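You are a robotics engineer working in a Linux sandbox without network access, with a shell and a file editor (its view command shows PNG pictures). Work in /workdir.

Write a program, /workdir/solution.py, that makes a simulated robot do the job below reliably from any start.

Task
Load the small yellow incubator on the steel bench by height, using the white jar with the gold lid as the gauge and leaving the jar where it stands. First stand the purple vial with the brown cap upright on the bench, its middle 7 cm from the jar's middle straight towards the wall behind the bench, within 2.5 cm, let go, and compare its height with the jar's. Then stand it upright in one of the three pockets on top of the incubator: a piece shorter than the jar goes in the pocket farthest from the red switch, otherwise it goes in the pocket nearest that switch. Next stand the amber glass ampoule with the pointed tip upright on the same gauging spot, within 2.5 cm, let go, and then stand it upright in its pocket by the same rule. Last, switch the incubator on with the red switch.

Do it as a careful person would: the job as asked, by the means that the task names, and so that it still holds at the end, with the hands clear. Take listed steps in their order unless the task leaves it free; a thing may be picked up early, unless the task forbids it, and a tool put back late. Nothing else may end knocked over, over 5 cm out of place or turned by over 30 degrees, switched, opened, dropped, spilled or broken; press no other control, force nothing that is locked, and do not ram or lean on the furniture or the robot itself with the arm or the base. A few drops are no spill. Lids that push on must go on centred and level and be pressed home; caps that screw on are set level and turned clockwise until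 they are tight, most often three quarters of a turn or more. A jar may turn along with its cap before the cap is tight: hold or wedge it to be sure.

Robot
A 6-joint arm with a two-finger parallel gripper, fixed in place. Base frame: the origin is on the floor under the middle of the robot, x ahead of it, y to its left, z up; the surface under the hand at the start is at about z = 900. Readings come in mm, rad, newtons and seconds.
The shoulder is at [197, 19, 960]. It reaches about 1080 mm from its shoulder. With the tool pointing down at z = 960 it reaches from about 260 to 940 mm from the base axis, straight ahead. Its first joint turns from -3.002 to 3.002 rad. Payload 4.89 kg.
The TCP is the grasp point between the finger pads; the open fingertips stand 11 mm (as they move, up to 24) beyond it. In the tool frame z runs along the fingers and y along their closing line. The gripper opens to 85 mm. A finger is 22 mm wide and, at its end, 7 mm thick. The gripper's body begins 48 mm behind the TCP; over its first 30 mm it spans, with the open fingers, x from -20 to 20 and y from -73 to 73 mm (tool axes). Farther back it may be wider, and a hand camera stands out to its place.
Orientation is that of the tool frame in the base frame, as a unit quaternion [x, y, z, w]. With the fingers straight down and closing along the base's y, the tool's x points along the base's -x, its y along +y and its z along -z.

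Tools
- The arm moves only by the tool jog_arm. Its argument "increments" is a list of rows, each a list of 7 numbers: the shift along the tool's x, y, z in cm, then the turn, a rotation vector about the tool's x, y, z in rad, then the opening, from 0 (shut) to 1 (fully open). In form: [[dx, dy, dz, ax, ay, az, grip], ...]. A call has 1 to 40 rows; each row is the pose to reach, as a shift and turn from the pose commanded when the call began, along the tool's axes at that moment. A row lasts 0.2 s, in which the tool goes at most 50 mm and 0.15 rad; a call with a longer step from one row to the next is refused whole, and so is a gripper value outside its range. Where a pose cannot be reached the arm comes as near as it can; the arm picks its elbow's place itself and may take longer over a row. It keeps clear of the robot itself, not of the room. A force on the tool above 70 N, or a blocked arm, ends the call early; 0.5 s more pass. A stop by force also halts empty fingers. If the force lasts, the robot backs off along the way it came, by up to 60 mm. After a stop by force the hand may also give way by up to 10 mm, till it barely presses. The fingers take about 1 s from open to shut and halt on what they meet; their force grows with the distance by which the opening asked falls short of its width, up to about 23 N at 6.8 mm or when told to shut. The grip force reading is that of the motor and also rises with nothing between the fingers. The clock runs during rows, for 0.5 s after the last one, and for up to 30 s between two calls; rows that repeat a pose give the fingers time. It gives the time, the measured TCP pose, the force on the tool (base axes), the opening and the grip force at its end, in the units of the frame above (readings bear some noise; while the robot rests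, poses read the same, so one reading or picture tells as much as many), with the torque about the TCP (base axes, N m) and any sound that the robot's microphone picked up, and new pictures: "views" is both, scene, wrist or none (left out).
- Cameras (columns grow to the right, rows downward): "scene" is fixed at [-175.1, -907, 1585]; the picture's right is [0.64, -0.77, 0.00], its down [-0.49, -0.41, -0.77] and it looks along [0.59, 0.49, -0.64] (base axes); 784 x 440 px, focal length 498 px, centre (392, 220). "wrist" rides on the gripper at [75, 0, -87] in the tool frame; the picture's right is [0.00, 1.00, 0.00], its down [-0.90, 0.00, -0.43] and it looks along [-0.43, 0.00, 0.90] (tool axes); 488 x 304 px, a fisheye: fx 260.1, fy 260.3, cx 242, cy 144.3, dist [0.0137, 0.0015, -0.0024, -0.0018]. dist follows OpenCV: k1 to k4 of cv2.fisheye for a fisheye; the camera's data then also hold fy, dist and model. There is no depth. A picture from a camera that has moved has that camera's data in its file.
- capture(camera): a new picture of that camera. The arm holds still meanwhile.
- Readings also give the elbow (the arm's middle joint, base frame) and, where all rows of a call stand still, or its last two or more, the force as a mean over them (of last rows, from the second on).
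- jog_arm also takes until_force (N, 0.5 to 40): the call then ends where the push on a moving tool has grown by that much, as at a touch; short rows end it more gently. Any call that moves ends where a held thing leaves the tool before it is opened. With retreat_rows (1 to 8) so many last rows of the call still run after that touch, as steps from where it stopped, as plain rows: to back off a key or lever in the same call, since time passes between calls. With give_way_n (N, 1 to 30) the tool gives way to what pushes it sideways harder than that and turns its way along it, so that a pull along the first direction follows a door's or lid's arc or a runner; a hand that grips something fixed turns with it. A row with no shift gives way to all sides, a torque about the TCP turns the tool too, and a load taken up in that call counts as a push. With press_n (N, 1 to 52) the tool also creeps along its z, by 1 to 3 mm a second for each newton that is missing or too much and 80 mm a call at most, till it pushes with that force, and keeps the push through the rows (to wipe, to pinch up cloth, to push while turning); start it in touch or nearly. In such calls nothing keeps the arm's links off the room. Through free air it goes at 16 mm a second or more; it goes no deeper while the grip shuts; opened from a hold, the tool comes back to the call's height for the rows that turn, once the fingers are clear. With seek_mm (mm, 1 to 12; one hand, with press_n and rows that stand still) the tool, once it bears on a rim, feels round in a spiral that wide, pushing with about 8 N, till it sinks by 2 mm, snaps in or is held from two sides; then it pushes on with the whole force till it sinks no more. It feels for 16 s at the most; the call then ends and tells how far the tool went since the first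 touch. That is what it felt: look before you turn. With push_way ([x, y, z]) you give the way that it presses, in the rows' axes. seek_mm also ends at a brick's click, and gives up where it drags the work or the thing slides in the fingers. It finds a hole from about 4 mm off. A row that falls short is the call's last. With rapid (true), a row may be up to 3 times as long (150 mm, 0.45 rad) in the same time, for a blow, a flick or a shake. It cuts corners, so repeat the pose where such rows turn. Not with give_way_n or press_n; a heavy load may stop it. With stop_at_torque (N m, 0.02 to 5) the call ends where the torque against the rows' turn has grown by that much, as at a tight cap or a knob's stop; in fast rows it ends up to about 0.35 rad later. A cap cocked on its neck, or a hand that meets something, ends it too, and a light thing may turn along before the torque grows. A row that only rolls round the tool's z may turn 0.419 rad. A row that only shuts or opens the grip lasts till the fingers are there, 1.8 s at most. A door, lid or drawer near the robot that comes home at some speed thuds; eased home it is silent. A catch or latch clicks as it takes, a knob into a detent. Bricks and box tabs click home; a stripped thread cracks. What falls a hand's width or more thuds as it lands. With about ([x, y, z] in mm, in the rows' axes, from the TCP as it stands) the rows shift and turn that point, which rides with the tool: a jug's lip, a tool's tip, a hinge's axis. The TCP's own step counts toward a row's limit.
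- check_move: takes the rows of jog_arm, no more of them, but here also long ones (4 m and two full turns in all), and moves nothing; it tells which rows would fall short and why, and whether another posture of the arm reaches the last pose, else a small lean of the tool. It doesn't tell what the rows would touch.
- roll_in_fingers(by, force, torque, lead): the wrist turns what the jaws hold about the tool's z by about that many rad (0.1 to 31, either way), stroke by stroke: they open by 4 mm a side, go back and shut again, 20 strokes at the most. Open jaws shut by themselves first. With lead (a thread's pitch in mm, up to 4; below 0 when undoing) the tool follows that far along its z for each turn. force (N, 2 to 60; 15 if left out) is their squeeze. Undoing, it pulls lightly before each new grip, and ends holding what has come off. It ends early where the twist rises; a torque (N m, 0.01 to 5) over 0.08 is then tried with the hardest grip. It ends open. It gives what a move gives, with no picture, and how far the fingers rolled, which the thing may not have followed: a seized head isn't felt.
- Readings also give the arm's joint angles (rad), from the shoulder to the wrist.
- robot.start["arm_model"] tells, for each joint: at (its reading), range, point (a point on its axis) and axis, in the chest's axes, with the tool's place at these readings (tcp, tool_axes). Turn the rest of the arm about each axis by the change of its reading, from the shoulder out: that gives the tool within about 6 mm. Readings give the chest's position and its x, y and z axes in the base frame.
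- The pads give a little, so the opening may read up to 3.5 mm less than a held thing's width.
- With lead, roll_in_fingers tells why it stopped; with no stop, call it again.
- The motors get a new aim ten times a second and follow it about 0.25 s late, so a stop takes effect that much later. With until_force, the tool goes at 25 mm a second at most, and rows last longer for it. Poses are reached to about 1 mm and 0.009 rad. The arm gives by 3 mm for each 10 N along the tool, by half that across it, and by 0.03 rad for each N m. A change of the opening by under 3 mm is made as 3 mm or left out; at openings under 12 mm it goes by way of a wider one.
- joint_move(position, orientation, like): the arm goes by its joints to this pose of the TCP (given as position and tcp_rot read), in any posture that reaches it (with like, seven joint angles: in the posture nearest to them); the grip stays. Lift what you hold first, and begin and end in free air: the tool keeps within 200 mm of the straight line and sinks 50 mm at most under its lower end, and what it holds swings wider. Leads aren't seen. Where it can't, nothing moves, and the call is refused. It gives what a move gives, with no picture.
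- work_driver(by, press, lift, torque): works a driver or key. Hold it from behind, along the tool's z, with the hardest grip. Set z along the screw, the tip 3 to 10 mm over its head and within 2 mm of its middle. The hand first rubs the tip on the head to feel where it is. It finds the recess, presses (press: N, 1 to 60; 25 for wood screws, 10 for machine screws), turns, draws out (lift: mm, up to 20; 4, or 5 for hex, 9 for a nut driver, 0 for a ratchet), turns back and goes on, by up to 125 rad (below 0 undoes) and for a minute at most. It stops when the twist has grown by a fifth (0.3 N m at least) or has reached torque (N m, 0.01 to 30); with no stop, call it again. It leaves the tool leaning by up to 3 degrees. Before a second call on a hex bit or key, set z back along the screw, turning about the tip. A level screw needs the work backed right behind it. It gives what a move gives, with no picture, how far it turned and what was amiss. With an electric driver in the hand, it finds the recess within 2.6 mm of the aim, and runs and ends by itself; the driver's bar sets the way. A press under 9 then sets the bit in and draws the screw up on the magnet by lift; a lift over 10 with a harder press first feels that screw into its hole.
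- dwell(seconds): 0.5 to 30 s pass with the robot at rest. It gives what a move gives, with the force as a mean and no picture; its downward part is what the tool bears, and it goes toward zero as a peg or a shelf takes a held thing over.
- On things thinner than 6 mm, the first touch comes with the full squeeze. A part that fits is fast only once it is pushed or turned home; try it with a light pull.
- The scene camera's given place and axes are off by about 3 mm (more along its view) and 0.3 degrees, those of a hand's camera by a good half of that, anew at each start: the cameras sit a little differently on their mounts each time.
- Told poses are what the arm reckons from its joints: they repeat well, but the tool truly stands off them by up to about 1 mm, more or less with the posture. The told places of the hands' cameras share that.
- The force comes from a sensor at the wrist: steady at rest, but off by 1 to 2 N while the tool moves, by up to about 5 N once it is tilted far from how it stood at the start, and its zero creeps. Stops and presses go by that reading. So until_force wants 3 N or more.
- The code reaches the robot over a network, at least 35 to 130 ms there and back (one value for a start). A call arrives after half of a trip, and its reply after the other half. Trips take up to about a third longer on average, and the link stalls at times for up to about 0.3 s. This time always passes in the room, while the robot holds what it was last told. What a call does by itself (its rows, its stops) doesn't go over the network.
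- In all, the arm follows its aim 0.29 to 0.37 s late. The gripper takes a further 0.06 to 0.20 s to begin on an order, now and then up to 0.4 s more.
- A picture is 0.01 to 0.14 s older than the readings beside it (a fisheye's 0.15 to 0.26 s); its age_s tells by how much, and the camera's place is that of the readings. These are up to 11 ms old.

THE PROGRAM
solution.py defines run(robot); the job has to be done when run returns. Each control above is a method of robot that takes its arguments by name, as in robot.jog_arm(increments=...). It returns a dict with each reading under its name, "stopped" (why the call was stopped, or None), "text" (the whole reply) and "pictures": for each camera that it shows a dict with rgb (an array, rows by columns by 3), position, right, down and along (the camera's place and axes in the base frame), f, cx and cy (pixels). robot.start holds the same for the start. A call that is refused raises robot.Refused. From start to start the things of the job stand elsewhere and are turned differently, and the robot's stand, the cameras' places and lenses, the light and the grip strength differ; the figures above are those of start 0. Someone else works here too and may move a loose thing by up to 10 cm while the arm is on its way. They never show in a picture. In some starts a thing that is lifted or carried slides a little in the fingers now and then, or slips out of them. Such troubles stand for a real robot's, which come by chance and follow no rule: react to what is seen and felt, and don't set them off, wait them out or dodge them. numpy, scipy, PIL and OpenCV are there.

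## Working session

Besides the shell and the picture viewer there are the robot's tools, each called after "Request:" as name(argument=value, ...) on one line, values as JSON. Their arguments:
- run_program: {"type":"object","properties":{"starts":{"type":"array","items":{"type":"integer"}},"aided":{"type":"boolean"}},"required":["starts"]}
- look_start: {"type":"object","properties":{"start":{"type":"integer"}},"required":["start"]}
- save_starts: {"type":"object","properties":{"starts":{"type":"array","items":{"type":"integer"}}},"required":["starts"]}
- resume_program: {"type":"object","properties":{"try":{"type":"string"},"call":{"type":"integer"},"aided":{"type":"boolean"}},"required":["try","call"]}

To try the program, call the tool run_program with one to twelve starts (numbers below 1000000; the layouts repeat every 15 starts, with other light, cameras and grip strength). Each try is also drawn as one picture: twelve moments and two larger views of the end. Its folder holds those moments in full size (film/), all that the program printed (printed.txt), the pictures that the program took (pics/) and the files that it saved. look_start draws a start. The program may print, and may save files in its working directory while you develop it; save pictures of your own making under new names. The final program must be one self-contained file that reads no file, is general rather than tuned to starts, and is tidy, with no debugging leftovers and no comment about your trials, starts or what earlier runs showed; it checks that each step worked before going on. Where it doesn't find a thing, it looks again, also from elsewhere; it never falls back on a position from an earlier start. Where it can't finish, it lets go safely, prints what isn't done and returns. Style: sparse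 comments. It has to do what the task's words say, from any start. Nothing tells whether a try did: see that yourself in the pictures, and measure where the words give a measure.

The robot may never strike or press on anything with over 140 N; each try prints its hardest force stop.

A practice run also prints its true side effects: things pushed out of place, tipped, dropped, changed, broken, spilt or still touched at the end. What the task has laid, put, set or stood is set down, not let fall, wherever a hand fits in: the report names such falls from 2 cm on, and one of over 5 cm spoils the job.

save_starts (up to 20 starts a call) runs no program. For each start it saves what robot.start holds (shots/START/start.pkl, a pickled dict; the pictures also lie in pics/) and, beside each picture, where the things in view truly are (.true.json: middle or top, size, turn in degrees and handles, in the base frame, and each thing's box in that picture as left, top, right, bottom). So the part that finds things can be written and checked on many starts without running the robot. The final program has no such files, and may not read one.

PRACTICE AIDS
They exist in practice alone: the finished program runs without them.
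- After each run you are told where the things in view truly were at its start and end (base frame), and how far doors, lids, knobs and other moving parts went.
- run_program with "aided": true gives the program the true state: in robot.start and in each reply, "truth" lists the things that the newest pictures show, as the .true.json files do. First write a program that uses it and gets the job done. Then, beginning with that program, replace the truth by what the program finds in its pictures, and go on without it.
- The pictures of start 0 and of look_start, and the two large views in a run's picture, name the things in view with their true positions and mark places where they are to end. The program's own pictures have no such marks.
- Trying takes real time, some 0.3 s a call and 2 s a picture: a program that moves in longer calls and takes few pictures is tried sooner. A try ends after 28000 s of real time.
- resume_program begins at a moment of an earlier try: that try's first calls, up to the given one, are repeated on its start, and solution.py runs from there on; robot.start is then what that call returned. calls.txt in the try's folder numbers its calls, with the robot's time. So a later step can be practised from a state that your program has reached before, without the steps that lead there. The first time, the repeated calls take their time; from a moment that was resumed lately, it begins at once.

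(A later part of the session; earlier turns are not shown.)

View /workdir/v/sc0.png

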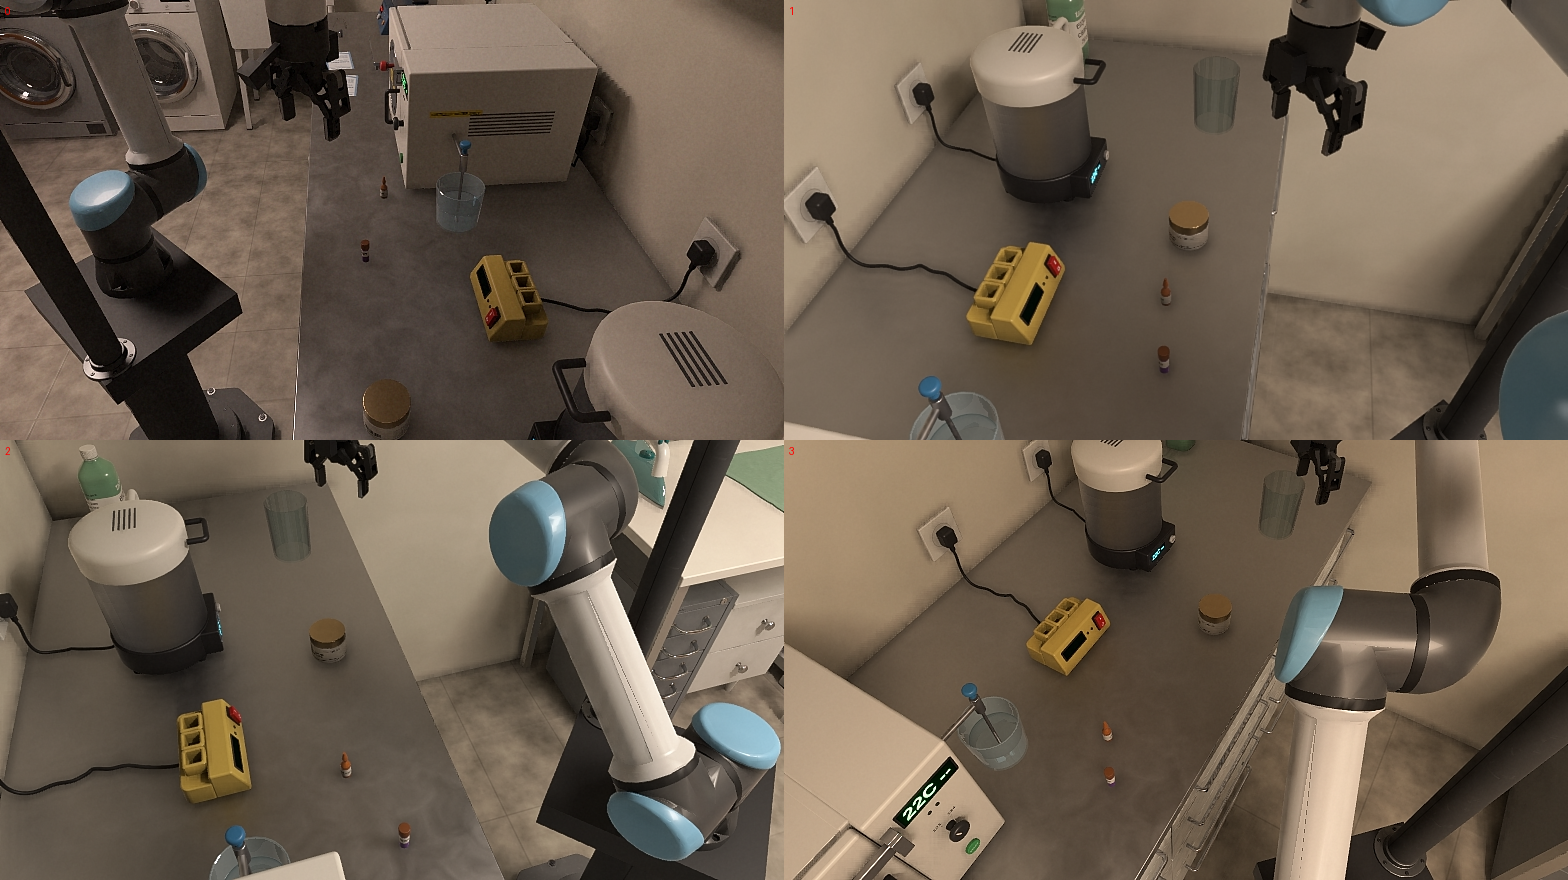

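View /workdir/v/sc1.png

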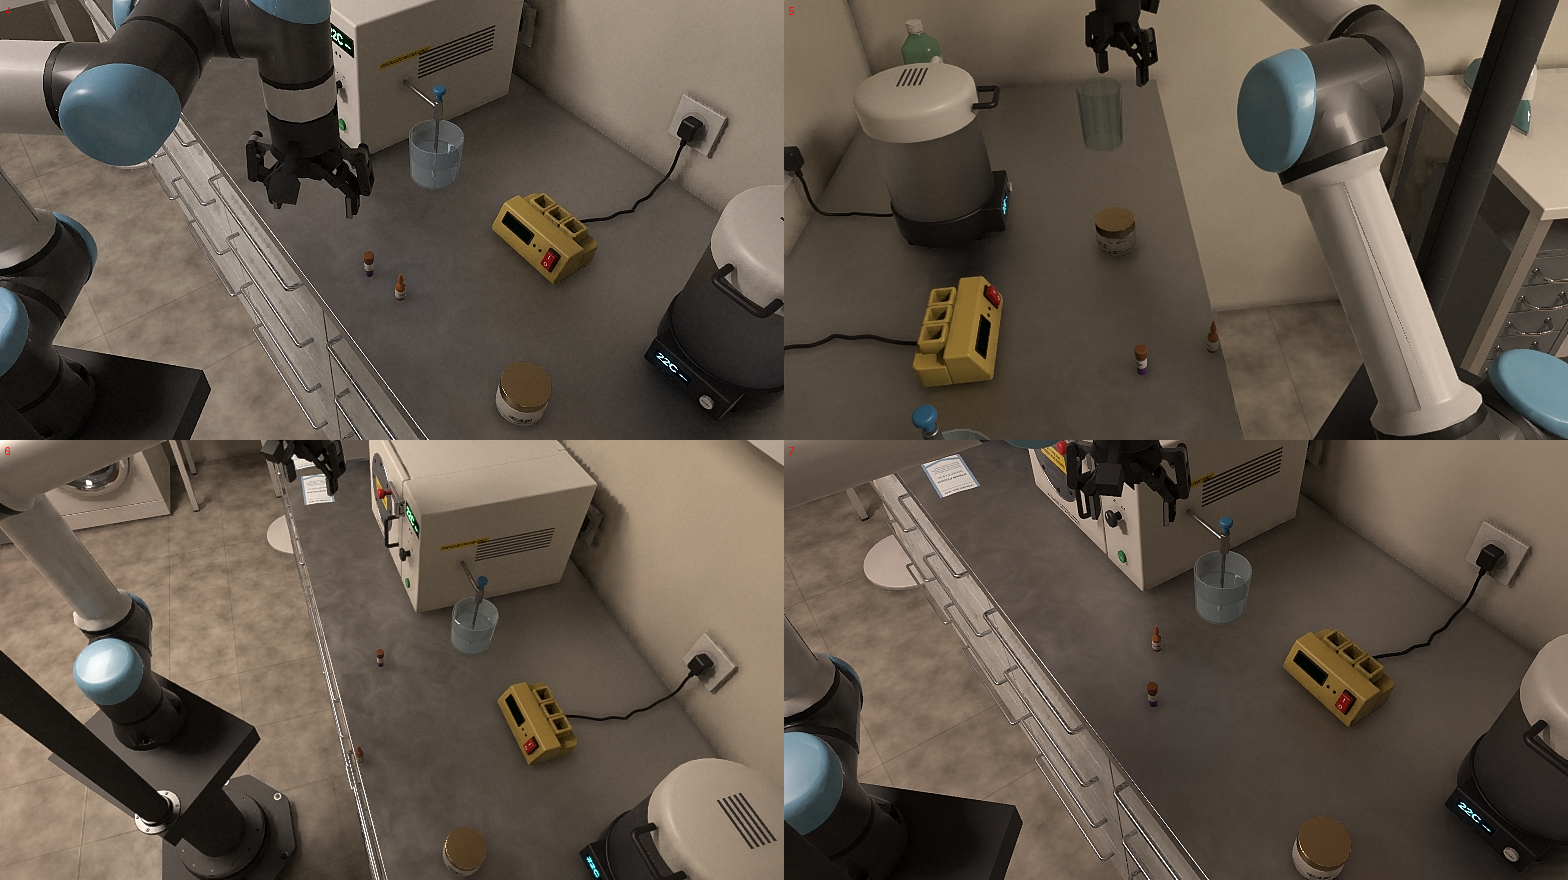

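View /workdir/v/sc2.png

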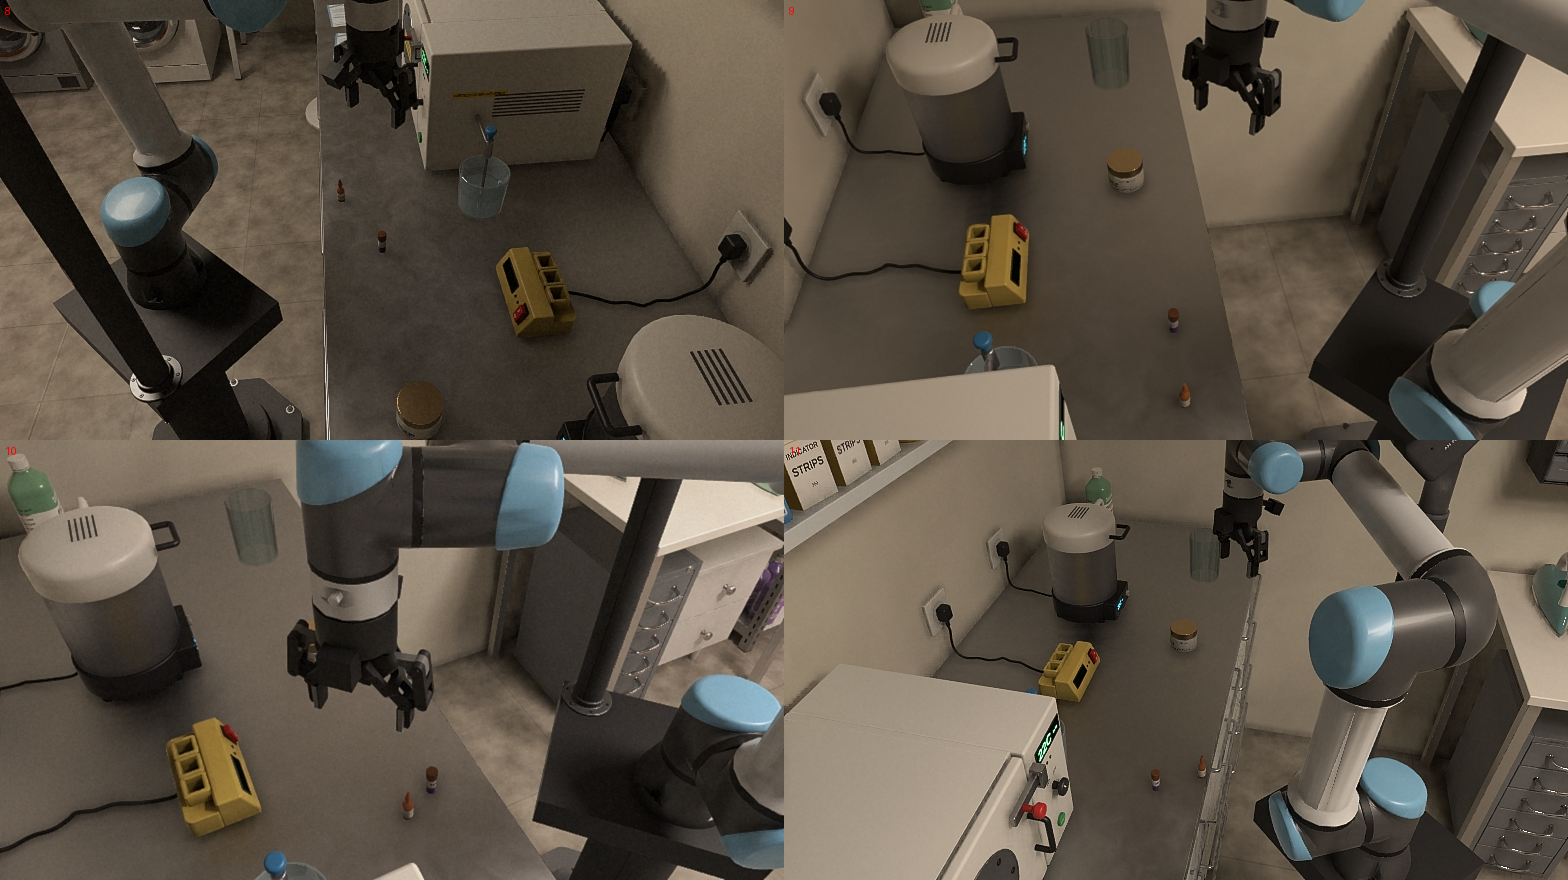

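View /workdir/v/sc3.png

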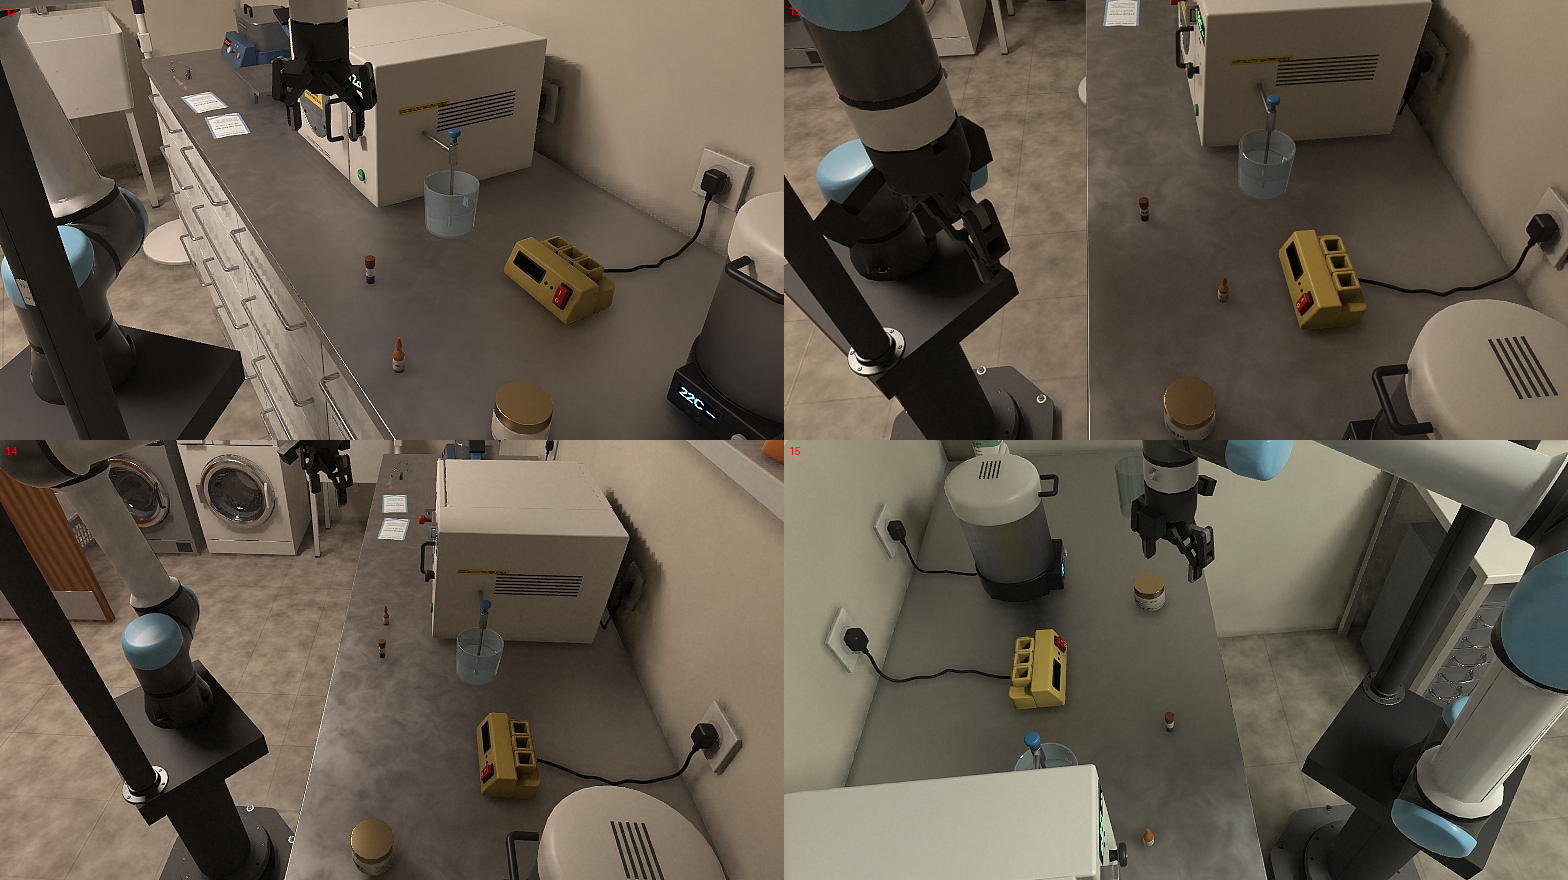

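View /workdir/v/wr.png

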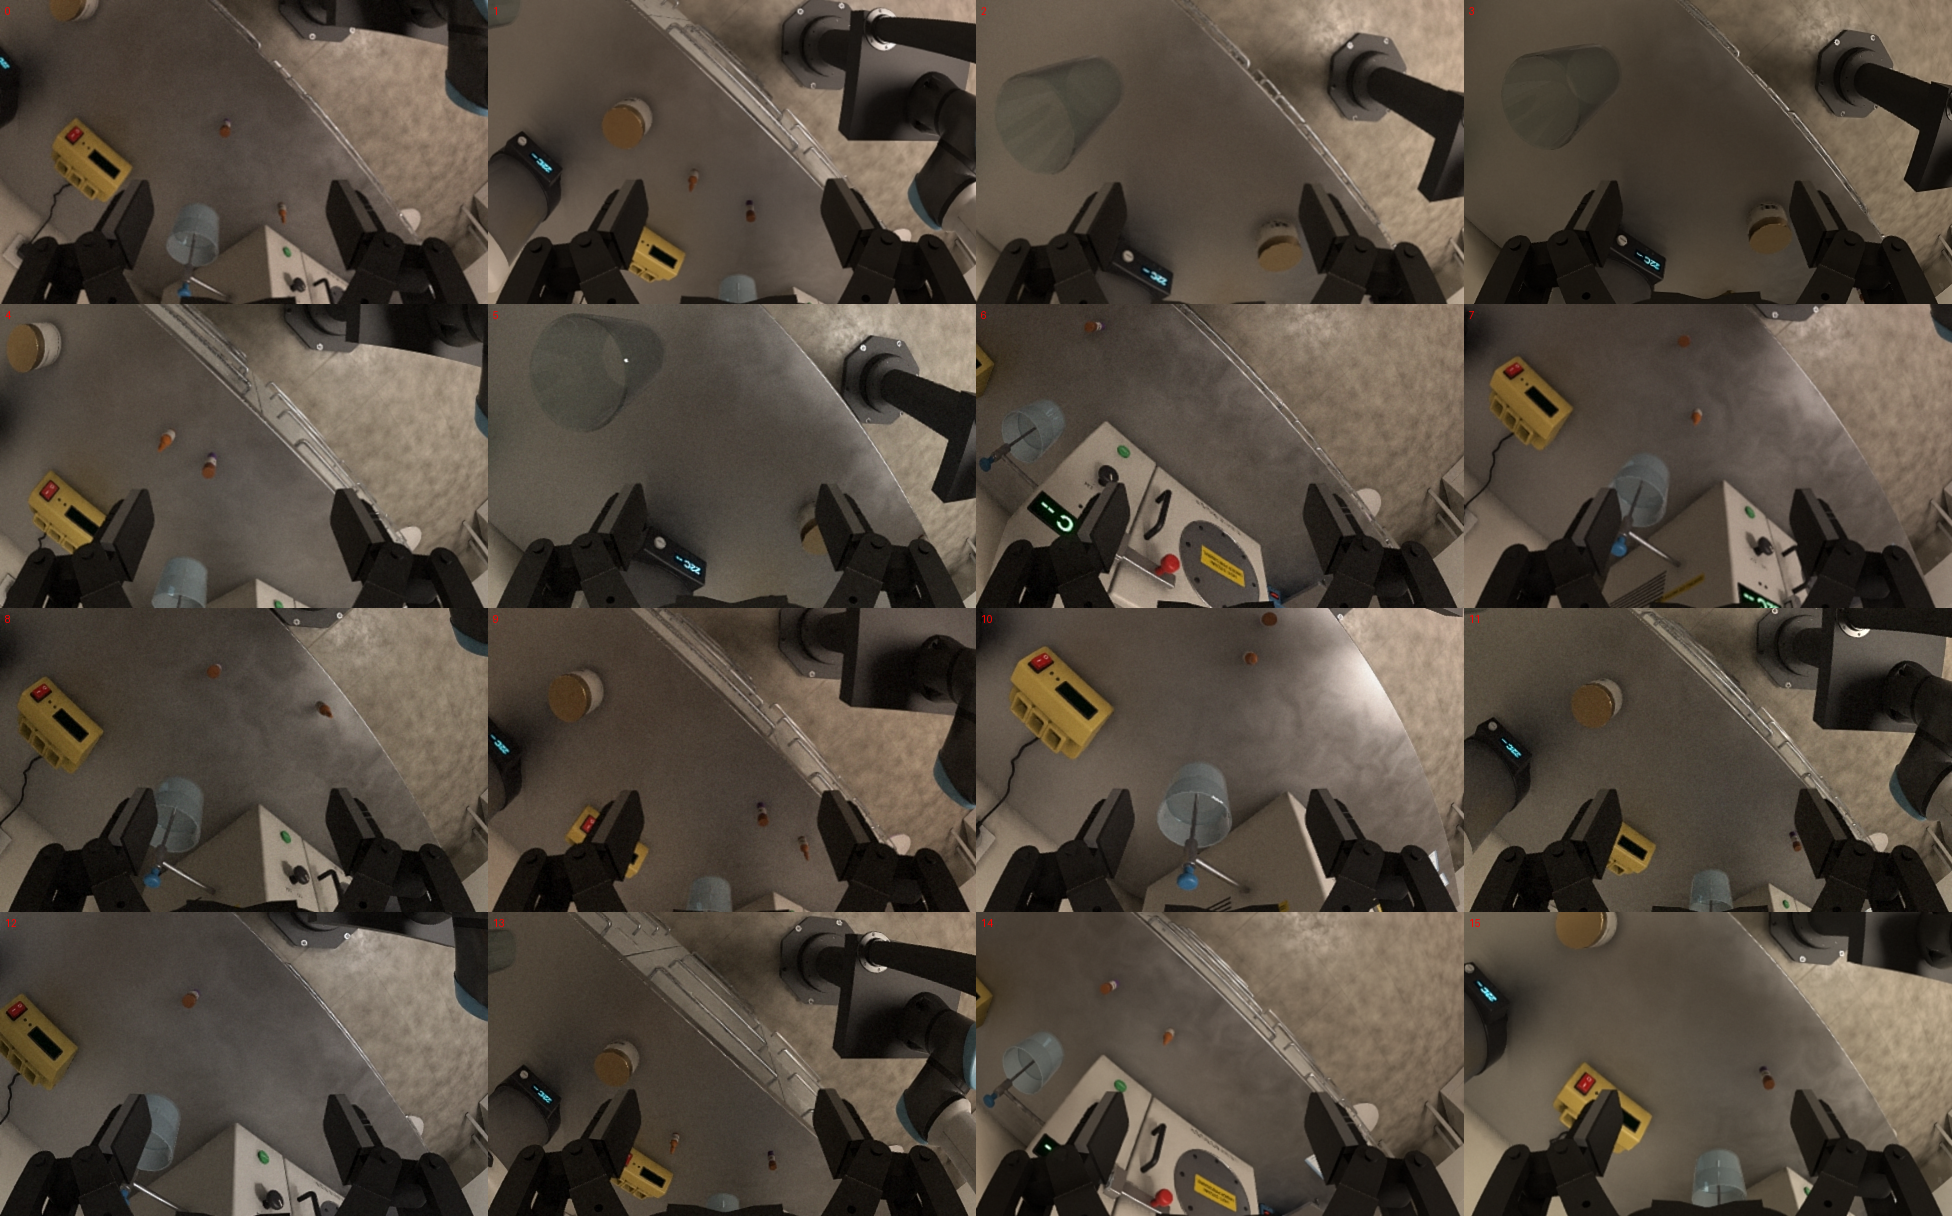

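```bash
cd /workdir; cat > tab.py <<'E'
import json,pickle,numpy as np,sys
for n in map(int,sys.argv[1:]):
    T={}
    for c in('scene','wrist'):
        for t in json.load(open(f'shots/{n}/pics/000_{c}.true.json'))['things']: T[t['name']]=t
    s=pickle.load(open(f'shots/{n}/start.pkl','rb'))
    print('==',n,'tcp',s['position'],s['tcp_rot'],'cam',s['pictures']['scene']['position'],s['pictures']['scene']['f'],'chest',s['chest position'],s['joint angles'])
    for k in ['spore test vial','lifting ampoule','jar of firming cream','lid of the jar of firming cream','test incubator','test incubator left pocket','test incubator right pocket','test incubator power switch','sterilizing bench top']:
        t=T.get(k)
        if t: print('  ',k[-22:].ljust(22),t.get('centre',t.get('top')),t.get('size'),t.get('yaw'),t.get('foot_top_z'),t.get('axis',''),t.get('now',''))
E
python3 tab.py $(seq 0 19)
```

```text
== 0 tcp [250.7, -402.7, 1229.3] [0.0, 1.0, 0.0, 0.0] cam [-175.1 -907.  1585. ] 497.5 chest [-0.1, -0.0, 959.9] [-1.435, -0.133, 0.0, 1.473, 1.339, 1.571, -1.435]
   spore test vial        [333.0, -428.0, 924.0] [17.0, 17.0, 48.0] -89.0 [900.0, 948.0]  
   lifting ampoule        [513.0, -322.0, 928.0] [16.0, 16.0, 56.0] -132.0 [900.0, 956.0]  
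   jar of firming cream   [106.0, -672.0, 925.0] [66.0, 66.0, 51.0] 135.0 [900.0, 951.0]  
   e jar of firming cream [106.0, -672.0, 948.0] [67.0, 67.0, 16.0] 135.0 [940.0, 956.0]  
   test incubator         [401.0, -698.0, 933.0] [150.0, 97.0, 67.0] -135.0 [900.0, 967.0]  
    incubator left pocket [441.0, -690.0, 945.0] [22.0, 22.0] -135.0 None  
   incubator right pocket [393.0, -738.0, 945.0] [22.0, 22.0] -135.0 None  
   incubator power switch [335.0, -703.0, 942.0] None None None [0.71, 0.71, 0.0] -7.0
   sterilizing bench top  [523.0, -226.0, 900.0] [2440.0, 200.0] -135.0 None  
== 1 tcp [9.8, -475.8, 1202.6] [0.0, 1.0, 0.0, 0.0] cam [ 477.7  -50.1 1641.4] 604.4 chest [-0.1, -0.1, 960.1] [-1.96, -0.066, 0.0, 1.482, 1.415, 1.571, -1.96]
   spore test vial        [244.0, -442.0, 924.0] [17.0, 17.0, 48.0] 74.0 [900.0, 948.0]  
   lifting ampoule        [177.0, -541.0, 928.0] [16.0, 16.0, 56.0] 47.0 [900.0, 956.0]  
   jar of firming cream   [71.0, -636.0, 925.0] [66.0, 66.0, 51.0] 135.0 [900.0, 951.0]  
   e jar of firming cream [71.0, -636.0, 948.0] [67.0, 67.0, 16.0] 135.0 [940.0, 956.0]  
    incubator left pocket [406.0, -655.0, 945.0] [22.0, 22.0] -135.0 None  
   incubator right pocket [358.0, -703.0, 945.0] [22.0, 22.0] -135.0 None  
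   incubator power switch [300.0, -668.0, 942.0] None None None [0.71, 0.71, 0.0] -7.0
   sterilizing bench top  [488.0, -191.0, 900.0] [2440.0, 200.0] -135.0 None  
== 2 tcp [-117.3, -766.8, 1111.7] [0.0, 1.0, 0.0, 0.0] cam [ 749.8 -194.5 1684.4] 588.9 chest [0.0, 0.1, 960.2] [-1.969, 0.761, 0.0, 0.588, 1.349, 1.571, -1.97]
   spore test vial        [387.0, -367.0, 924.0] [17.0, 17.0, 48.0] 116.0 [900.0, 948.0]  
   lifting ampoule        [325.0, -501.0, 928.0] [16.0, 16.0, 56.0] 108.0 [900.0, 956.0]  
   jar of firming cream   [106.0, -672.0, 925.0] [66.0, 66.0, 51.0] 135.0 [900.0, 951.0]  
   e jar of firming cream [106.0, -672.0, 948.0] [67.0, 67.0, 16.0] 135.0 [940.0, 956.0]  
    incubator left pocket [441.0, -690.0, 945.0] [22.0, 22.0] -135.0 None  
   incubator right pocket [393.0, -738.0, 945.0] [22.0, 22.0] -135.0 None  
   incubator power switch [335.0, -703.0, 942.0] None None None [0.71, 0.71, 0.0] -7.0
== 3 tcp [-103.6, -768.9, 1134.2] [-0.001, 1.0, 0.0, 0.0] cam [ 364.5  -10.6 1745.8] 528.3 chest [0.0, -0.1, 959.9] [-1.951, 0.784, 0.0, 0.489, 1.272, 1.571, -1.953]
   spore test vial        [378.0, -379.0, 924.0] [17.0, 17.0, 48.0] 111.0 [900.0, 948.0]  
   lifting ampoule        [368.0, -465.0, 928.0] [16.0, 16.0, 56.0] -77.0 [900.0, 956.0]  
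   jar of firming cream   [106.0, -672.0, 925.0] [66.0, 66.0, 51.0] 135.0 [900.0, 951.0]  
   e jar of firming cream [106.0, -672.0, 948.0] [67.0, 67.0, 16.0] 135.0 [940.0, 956.0]  
    incubator left pocket [441.0, -690.0, 945.0] [22.0, 22.0] -135.0 None  
   incubator right pocket [393.0, -738.0, 945.0] [22.0, 22.0] -135.0 None  
   incubator power switch [335.0, -703.0, 942.0] None None None [0.71, 0.71, 0.0] -7.0
== 4 tcp [230.5, -415.9, 1148.5] [0.0, 1.0, -0.001, 0.0] cam [-273.7 -603.2 1674.4] 604.4 chest [0.1, -0.0, 959.9] [-1.485, -0.148, 0.0, 1.695, 1.546, 1.571, -1.485]
   spore test vial        [326.0, -459.0, 924.0] [17.0, 17.0, 48.0] 167.0 [900.0, 948.0]  
   lifting ampoule        [290.0, -516.0, 928.0] [16.0, 16.0, 56.0] -13.0 [900.0, 956.0]  
   jar of firming cream   [141.0, -707.0, 925.0] [66.0, 66.0, 51.0] 135.0 [900.0, 951.0]  
   e jar of firming cream [141.0, -707.0, 948.0] [67.0, 67.0, 16.0] 135.0 [940.0, 956.0]  
   test incubator         [437.0, -734.0, 933.0] [150.0, 97.0, 67.0] -135.0 [900.0, 967.0]  
    incubator left pocket [477.0, -725.0, 945.0] [22.0, 22.0] -135.0 None  
   incubator right pocket [429.0, -774.0, 945.0] [22.0, 22.0] -135.0 None  
   incubator power switch [371.0, -738.0, 942.0] None None None [0.71, 0.71, 0.0] -7.0
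   sterilizing bench top  [559.0, -262.0, 900.0] [2440.0, 200.0] -135.0 None  
== 5 tcp [-110.2, -767.8, 1112.0] [0.0, 1.0, 0.0, 0.0] cam [ 632.1  -78.5 1570.5] 604.4 chest [0.2, 0.1, 960.1] [-1.96, 0.759, 0.0, 0.593, 1.351, 1.571, -1.96]
   spore test vial        [250.0, -431.0, 924.0] [17.0, 17.0, 48.0] 77.0 [900.0, 948.0]  
   lifting ampoule        [159.0, -377.0, 928.0] [16.0, 16.0, 56.0] 16.0 [900.0, 956.0]  
   jar of firming cream   [71.0, -636.0, 925.0] [66.0, 66.0, 51.0] 135.0 [900.0, 951.0]  
   e jar of firming cream [71.0, -636.0, 948.0] [67.0, 67.0, 16.0] 135.0 [940.0, 956.0]  
    incubator left pocket [406.0, -655.0, 945.0] [22.0, 22.0] -135.0 None  
   incubator right pocket [358.0, -703.0, 945.0] [22.0, 22.0] -135.0 None  
   incubator power switch [300.0, -668.0, 942.0] None None None [0.71, 0.71, 0.0] -7.0
== 6 tcp [482.4, -226.6, 1240.1] [0.001, 1.0, 0.0, 0.0] cam [-130.2 -741.1 1745. ] 466.8 chest [0.0, -0.1, 960.0] [-0.775, -0.045, 0.0, 1.363, 1.318, 1.571, -0.773]
   spore test vial        [389.0, -420.0, 924.0] [17.0, 17.0, 48.0] 135.0 [900.0, 948.0]  
   lifting ampoule        [174.0, -498.0, 928.0] [16.0, 16.0, 56.0] -81.0 [900.0, 956.0]  
    incubator left pocket [441.0, -761.0, 945.0] [22.0, 22.0] -135.0 None  
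   incubator right pocket [393.0, -809.0, 945.0] [22.0, 22.0] -135.0 None  
   incubator power switch [335.0, -774.0, 942.0] None None None [0.71, 0.71, 0.0] -7.0
   sterilizing bench top  [523.0, -297.0, 900.0] [2440.0, 200.0] -135.0 None  
== 7 tcp [384.6, -383.9, 1216.8] [0.001, 1.0, 0.0, 0.0] cam [-233.3 -538.7 1682.5] 604.4 chest [-0.1, -0.1, 960.1] [-1.14, 0.0, 0.0, 1.382, 1.381, 1.571, -1.138]
   spore test vial        [319.0, -414.0, 924.0] [17.0, 17.0, 48.0] 53.0 [900.0, 948.0]  
   lifting ampoule        [435.0, -400.0, 928.0] [16.0, 16.0, 56.0] -113.0 [900.0, 956.0]  
   test incubator         [401.0, -698.0, 933.0] [150.0, 97.0, 67.0] -135.0 [900.0, 967.0]  
    incubator left pocket [441.0, -690.0, 945.0] [22.0, 22.0] -135.0 None  
   incubator right pocket [393.0, -738.0, 945.0] [22.0, 22.0] -135.0 None  
   incubator power switch [335.0, -703.0, 942.0] None None None [0.71, 0.71, 0.0] -7.0
   sterilizing bench top  [523.0, -226.0, 900.0] [2440.0, 200.0] -135.0 None  
== 8 tcp [358.8, -311.5, 1187.8] [-0.001, 1.0, 0.001, 0.0] cam [-197.  -797.3 1693.5] 550.0 chest [0.1, -0.0, 960.1] [-1.122, -0.183, 0.0, 1.621, 1.435, 1.569, -1.124]
   spore test vial        [328.0, -348.0, 924.0] [17.0, 17.0, 48.0] 68.0 [900.0, 948.0]  
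   lifting ampoule        [383.0, -192.0, 928.0] [16.0, 16.0, 56.0] -43.0 [900.0, 956.0]  
   test incubator         [401.0, -628.0, 933.0] [150.0, 97.0, 67.0] -135.0 [900.0, 967.0]  
    incubator left pocket [441.0, -619.0, 945.0] [22.0, 22.0] -135.0 None  
   incubator right pocket [393.0, -668.0, 945.0] [22.0, 22.0] -135.0 None  
   incubator power switch [335.0, -632.0, 942.0] None None None [0.71, 0.71, 0.0] -7.0
   sterilizing bench top  [523.0, -156.0, 900.0] [2440.0, 200.0] -135.0 None  
== 9 tcp [115.5, -451.2, 1172.7] [0.001, 1.0, -0.001, -0.001] cam [ 704.6  -82.8 1705.5] 604.4 chest [-0.0, 0.0, 960.1] [-1.747, -0.134, 0.0, 1.62, 1.487, 1.571, -1.745]
   spore test vial        [311.0, -399.0, 924.0] [17.0, 17.0, 48.0] -28.0 [900.0, 948.0]  
   lifting ampoule        [397.0, -313.0, 928.0] [16.0, 16.0, 56.0] -103.0 [900.0, 956.0]  
   jar of firming cream   [106.0, -672.0, 925.0] [66.0, 66.0, 51.0] 135.0 [900.0, 951.0]  
   e jar of firming cream [106.0, -672.0, 948.0] [67.0, 67.0, 16.0] 135.0 [940.0, 956.0]  
    incubator left pocket [441.0, -690.0, 945.0] [22.0, 22.0] -135.0 None  
   incubator right pocket [393.0, -738.0, 945.0] [22.0, 22.0] -135.0 None  
   incubator power switch [335.0, -703.0, 942.0] None None None [0.71, 0.71, 0.0] -7.0
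   sterilizing bench top  [523.0, -226.0, 900.0] [2440.0, 200.0] -135.0 None  
== 10 tcp [363.7, -427.2, 1165.3] [0.001, 1.0, 0.0, 0.002] cam [ 739.  -256.5 1647.6] 604.4 chest [0.0, 0.1, 960.2] [-1.213, 0.035, 0.0, 1.478, 1.513, 1.567, -1.211]
   spore test vial        [267.0, -369.0, 924.0] [17.0, 17.0, 48.0] 164.0 [900.0, 948.0]  
   lifting ampoule        [317.0, -387.0, 928.0] [16.0, 16.0, 56.0] -52.0 [900.0, 956.0]  
   jar of firming cream   [71.0, -636.0, 925.0] [66.0, 66.0, 51.0] 135.0 [900.0, 951.0]  
   e jar of firming cream [71.0, -636.0, 948.0] [67.0, 67.0, 16.0] 135.0 [940.0, 956.0]  
   test incubator         [366.0, -663.0, 933.0] [150.0, 97.0, 67.0] -135.0 [900.0, 967.0]  
    incubator left pocket [406.0, -655.0, 945.0] [22.0, 22.0] -135.0 None  
   incubator right pocket [358.0, -703.0, 945.0] [22.0, 22.0] -135.0 None  
   incubator power switch [300.0, -668.0, 942.0] None None None [0.71, 0.71, 0.0] -7.0
   sterilizing bench top  [488.0, -191.0, 900.0] [2440.0, 200.0] -135.0 None  
== 11 tcp [54.3, -468.9, 1212.0] [0.0, 1.0, 0.0, 0.0] cam [ 734.6  367.6 1821.5] 604.4 chest [0.0, 0.0, 960.1] [-1.873, -0.086, 0.0, 1.477, 1.391, 1.571, -1.871]
   spore test vial        [362.0, -286.0, 924.0] [17.0, 17.0, 48.0] -144.0 [900.0, 948.0]  
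   lifting ampoule        [270.0, -266.0, 928.0] [16.0, 16.0, 56.0] -95.0 [900.0, 956.0]  
   jar of firming cream   [71.0, -636.0, 925.0] [66.0, 66.0, 51.0] 135.0 [900.0, 951.0]  
   e jar of firming cream [71.0, -636.0, 948.0] [67.0, 67.0, 16.0] 135.0 [940.0, 956.0]  
    incubator left pocket [406.0, -655.0, 945.0] [22.0, 22.0] -135.0 None  
   incubator right pocket [358.0, -703.0, 945.0] [22.0, 22.0] -135.0 None  
   incubator power switch [300.0, -668.0, 942.0] None None None [0.71, 0.71, 0.0] -7.0
   sterilizing bench top  [488.0, -191.0, 900.0] [2440.0, 200.0] -135.0 None  
== 12 tcp [275.9, -345.2, 1164.6] [0.0, 1.0, 0.0, 0.0] cam [-473.4 -664.9 1493.4] 604.4 chest [0.0, 0.0, 960.0] [-1.347, -0.251, 0.0, 1.733, 1.48, 1.571, -1.347]
   spore test vial        [273.0, -407.0, 924.0] [17.0, 17.0, 48.0] 172.0 [900.0, 948.0]  
   lifting ampoule        [98.0, -504.0, 928.0] [16.0, 16.0, 56.0] -145.0 [900.0, 956.0]  
   test incubator         [331.0, -698.0, 933.0] [150.0, 97.0, 67.0] -135.0 [900.0, 967.0]  
    incubator left pocket [371.0, -690.0, 945.0] [22.0, 22.0] -135.0 None  
   incubator right pocket [322.0, -738.0, 945.0] [22.0, 22.0] -135.0 None  
   incubator power switch [265.0, -703.0, 942.0] None None None [0.71, 0.71, 0.0] -7.0
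   sterilizing bench top  [453.0, -226.0, 900.0] [2440.0, 200.0] -135.0 None  
== 13 tcp [-14.8, -477.5, 1221.8] [-0.001, 1.0, -0.001, 0.0] cam [-179.  -883.5 1662. ] 599.6 chest [0.2, -0.1, 959.9] [-2.007, -0.047, 0.0, 1.414, 1.368, 1.569, -2.011]
   spore test vial        [347.0, -384.0, 924.0] [17.0, 17.0, 48.0] -34.0 [900.0, 948.0]  
   lifting ampoule        [294.0, -591.0, 928.0] [16.0, 16.0, 56.0] -151.0 [900.0, 956.0]  
   jar of firming cream   [106.0, -672.0, 925.0] [66.0, 66.0, 51.0] 135.0 [900.0, 951.0]  
   e jar of firming cream [106.0, -672.0, 948.0] [67.0, 67.0, 16.0] 135.0 [940.0, 956.0]  
    incubator left pocket [441.0, -690.0, 945.0] [22.0, 22.0] -135.0 None  
   incubator right pocket [393.0, -738.0, 945.0] [22.0, 22.0] -135.0 None  
   incubator power switch [335.0, -703.0, 942.0] None None None [0.71, 0.71, 0.0] -7.0
   sterilizing bench top  [523.0, -226.0, 900.0] [2440.0, 200.0] -135.0 None  
== 14 tcp [470.0, -107.0, 1236.6] [0.0, 1.0, 0.0, 0.0] cam [ -69.7 -935.4 1645.7] 479.7 chest [-0.2, 0.1, 959.9] [-0.576, -0.182, 0.0, 1.492, 1.311, 1.571, -0.578]
   spore test vial        [463.0, -279.0, 924.0] [17.0, 17.0, 48.0] -136.0 [900.0, 948.0]  
   lifting ampoule        [552.0, -189.0, 928.0] [16.0, 16.0, 56.0] 121.0 [900.0, 956.0]  
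    incubator left pocket [477.0, -655.0, 945.0] [22.0, 22.0] -135.0 None  
   incubator right pocket [429.0, -703.0, 945.0] [22.0, 22.0] -135.0 None  
   incubator power switch [371.0, -668.0, 942.0] None None None [0.71, 0.71, 0.0] -7.0
   sterilizing bench top  [559.0, -191.0, 900.0] [2440.0, 200.0] -135.0 None  
== 15 tcp [213.7, -518.1, 1168.8] [0.0, 1.0, 0.0, 0.0] cam [ 710.8 -110.3 1724. ] 516.9 chest [0.0, 0.1, 960.1] [-1.532, 0.077, 0.0, 1.426, 1.503, 1.571, -1.532]
   spore test vial        [333.0, -428.0, 924.0] [17.0, 17.0, 48.0] -89.0 [900.0, 948.0]  
   lifting ampoule        [513.0, -322.0, 928.0] [16.0, 16.0, 56.0] -132.0 [900.0, 956.0]  
   jar of firming cream   [106.0, -672.0, 925.0] [66.0, 66.0, 51.0] 135.0 [900.0, 951.0]  
   e jar of firming cream [106.0, -672.0, 948.0] [67.0, 67.0, 16.0] 135.0 [940.0, 956.0]  
   test incubator         [401.0, -698.0, 933.0] [150.0, 97.0, 67.0] -135.0 [900.0, 967.0]  
    incubator left pocket [441.0, -690.0, 945.0] [22.0, 22.0] -135.0 None  
   incubator right pocket [393.0, -738.0, 945.0] [22.0, 22.0] -135.0 None  
   incubator power switch [335.0, -703.0, 942.0] None None None [0.71, 0.71, 0.0] -7.0
== 16 tcp [494.8, -242.6, 1175.8] [0.0, 1.0, 0.0, 0.0] cam [-147.9 -724.6 1663.5] 493.1 chest [0.1, -0.0, 959.9] [-0.782, -0.026, 0.0, 1.513, 1.487, 1.571, -0.782]
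   spore test vial        [244.0, -442.0, 924.0] [17.0, 17.0, 48.0] 74.0 [900.0, 948.0]  
   lifting ampoule        [177.0, -541.0, 928.0] [16.0, 16.0, 56.0] 47.0 [900.0, 956.0]  
    incubator left pocket [406.0, -655.0, 945.0] [22.0, 22.0] -135.0 None  
   incubator right pocket [358.0, -703.0, 945.0] [22.0, 22.0] -135.0 None  
   incubator power switch [300.0, -668.0, 942.0] None None None [0.71, 0.71, 0.0] -7.0
   sterilizing bench top  [488.0, -191.0, 900.0] [2440.0, 200.0] -135.0 None  
== 17 tcp [284.1, -325.4, 1170.1] [0.0, 1.0, 0.0, 0.0] cam [-205.9 -945.5 1579.8] 581.0 chest [0.1, -0.1, 959.9] [-1.314, -0.281, 0.0, 1.74, 1.459, 1.571, -1.314]
   spore test vial        [387.0, -367.0, 924.0] [17.0, 17.0, 48.0] 116.0 [900.0, 948.0]  
   lifting ampoule        [325.0, -501.0, 928.0] [16.0, 16.0, 56.0] 108.0 [900.0, 956.0]  
   e jar of firming cream [106.0, -672.0, 948.0] [67.0, 67.0, 16.0] 135.0 [940.0, 956.0]  
    incubator left pocket [441.0, -690.0, 945.0] [22.0, 22.0] -135.0 None  
   incubator right pocket [393.0, -738.0, 945.0] [22.0, 22.0] -135.0 None  
   incubator power switch [335.0, -703.0, 942.0] None None None [0.71, 0.71, 0.0] -7.0
   sterilizing bench top  [523.0, -226.0, 900.0] [2440.0, 200.0] -135.0 None  
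== 18 tcp [233.7, -500.2, 1138.0] [0.0, 1.0, 0.0, 0.0] cam [  -66.4 -1072.   1568.3] 572.3 chest [-0.1, -0.3, 959.8] [-1.492, 0.049, 0.0, 1.534, 1.581, 1.571, -1.492]
   spore test vial        [378.0, -379.0, 924.0] [17.0, 17.0, 48.0] 111.0 [900.0, 948.0]  
   lifting ampoule        [368.0, -465.0, 928.0] [16.0, 16.0, 56.0] -77.0 [900.0, 956.0]  
   jar of firming cream   [106.0, -672.0, 925.0] [66.0, 66.0, 51.0] 135.0 [900.0, 951.0]  
   e jar of firming cream [106.0, -672.0, 948.0] [67.0, 67.0, 16.0] 135.0 [940.0, 956.0]  
   test incubator         [401.0, -698.0, 933.0] [150.0, 97.0, 67.0] -135.0 [900.0, 967.0]  
    incubator left pocket [441.0, -690.0, 945.0] [22.0, 22.0] -135.0 None  
   incubator right pocket [393.0, -738.0, 945.0] [22.0, 22.0] -135.0 None  
   incubator power switch [335.0, -703.0, 942.0] None None None [0.71, 0.71, 0.0] -7.0
   sterilizing bench top  [523.0, -226.0, 900.0] [2440.0, 200.0] -135.0 None  
== 19 tcp [-104.2, -768.8, 1112.1] [0.0, 1.0, 0.0, 0.0] cam [ 459.   -15.3 1623.3] 604.4 chest [-0.1, 0.2, 960.0] [-1.953, 0.756, 0.0, 0.595, 1.353, 1.571, -1.953]
   spore test vial        [326.0, -459.0, 924.0] [17.0, 17.0, 48.0] 167.0 [900.0, 948.0]  
   lifting ampoule        [290.0, -516.0, 928.0] [16.0, 16.0, 56.0] -13.0 [900.0, 956.0]  
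   jar of firming cream   [141.0, -707.0, 925.0] [66.0, 66.0, 51.0] 135.0 [900.0, 951.0]  
   e jar of firming cream [141.0, -707.0, 948.0] [67.0, 67.0, 16.0] 135.0 [940.0, 956.0]  
    incubator left pocket [477.0, -725.0, 945.0] [22.0, 22.0] -135.0 None  
   incubator right pocket [429.0, -774.0, 945.0] [22.0, 22.0] -135.0 None  
   incubator power switch [371.0, -738.0, 942.0] None None None [0.71, 0.71, 0.0] -7.0
```

```bash
cd /workdir; cat > explore_base.py <<'E'
import numpy as np, pickle
from scipy.spatial.transform import Rotation as Rot
U=np.array([1,1,0])/2**.5; W=np.array([1,-1,0])/2**.5; Z=np.array([0,0,1.])
def toolR(look,tilt=0):
    look=np.array(look,float); look/=np.linalg.norm(look)
    t=np.radians(tilt)
    z=-Z*np.cos(t)+look*np.sin(t); x=-look*np.cos(t)-Z*np.sin(t)
    return np.column_stack([x,np.cross(z,x),z])
def rz(v,a): return Rot.from_euler('z',a,degrees=True).apply(v)
class A:
    def __init__(s,robot): s.r=robot; s.last=robot.start; s.g=1.0; s.log=[]
    @property
    def p(s): return np.array(s.last['position'])
    @property
    def R(s): return Rot.from_quat(s.last['tcp_rot']).as_matrix()
    def go(s,p,R=None,g=None,step=40,**k):
        R=s.R if R is None else R
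        if g is not None: s.g=g
        d=s.R.T@(np.array(p)-s.p); rv=Rot.from_matrix(s.R.T@R).as_rotvec()
        n=int(max(1,np.ceil(np.linalg.norm(d)/step),np.ceil(np.linalg.norm(rv)/.13)))
        rows=[[*(d*i/n/10),*(rv*i/n),s.g] for i in range(1,n+1)]
        rows+=[rows[-1]]*2
        s.last=s.r.jog_arm(increments=[[float(x) for x in r] for r in rows],**k)
        print('go',np.round(p,1),s.last['position'],s.last['stopped'],s.last['contact_force'],s.last['finger_gap'],s.last['grasp_force'])
        return s.last
    def snap(s,tag,cam='wrist'):
        r=s.r.capture(camera=cam)
        s.log.append(dict(tag=tag,pic=r['pictures'][cam],p=s.p,R=s.R,truth=r.get('truth'),gap=s.last['finger_gap']))
        pickle.dump(s.log,open('log.pkl','wb'))
        return r
E
cp explore_base.py solution.py; cat >> solution.py <<'E'
def run(robot):
    a=A(robot)
    T={t['name']:t for t in robot.start['truth']}
    print(list(T))
    vial=np.array(T['spore test vial']['centre']); amp=np.array(T['lifting ampoule']['centre'])
    inc=np.array(T['test incubator left pocket']['top'])-34*U
    jar=inc-190*U-250*W
    a.go([*(inc-280*W+50*U)[:2],1230],toolR(W)); r=a.snap('over'); print(r['text'],list(r))
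    a.go([*(inc-20*W)[:2],1080],toolR(W)); a.snap('inc')
    a.go([*(inc)[:2],1010],toolR(W)); a.snap('inc2')
    a.go([*(inc-60*W-30*U)[:2],1010],toolR(W,15)); a.snap('inc3')
    a.go([*(inc)[:2],1020],toolR(rz(W,80))); a.snap('inc4')
    a.go([*(inc+30*W)[:2],1030],toolR(W)); a.snap('inc5')
    a.go([*(vial)[:2],1050],toolR(W)); a.snap('vial')
    a.go([*(vial)[:2],975],toolR(W)); a.snap('vial2')
    a.go([*(vial-30*W)[:2],960],toolR(W,35)); a.snap('vial3')
    a.go([*(amp)[:2],1050],toolR(W))
    a.go([*(amp)[:2],985],toolR(W)); a.snap('amp2')
    a.go([*(amp-30*W)[:2],965],toolR(W,35)); a.snap('amp3')
    a.go([*(amp)[:2],1050],toolR(W))
    a.go([*(jar+35*W)[:2],1050],toolR(W)); a.snap('jar')
    a.go([*(jar+70*W)[:2],1010],toolR(W)); a.snap('jar2'); a.snap('sc','scene')
    a.go([*(jar+35*W+50*U)[:2],1010],toolR(-U,20)); a.snap('jar3'); a.snap('sc','scene')
E
```

```text
(no output)
```

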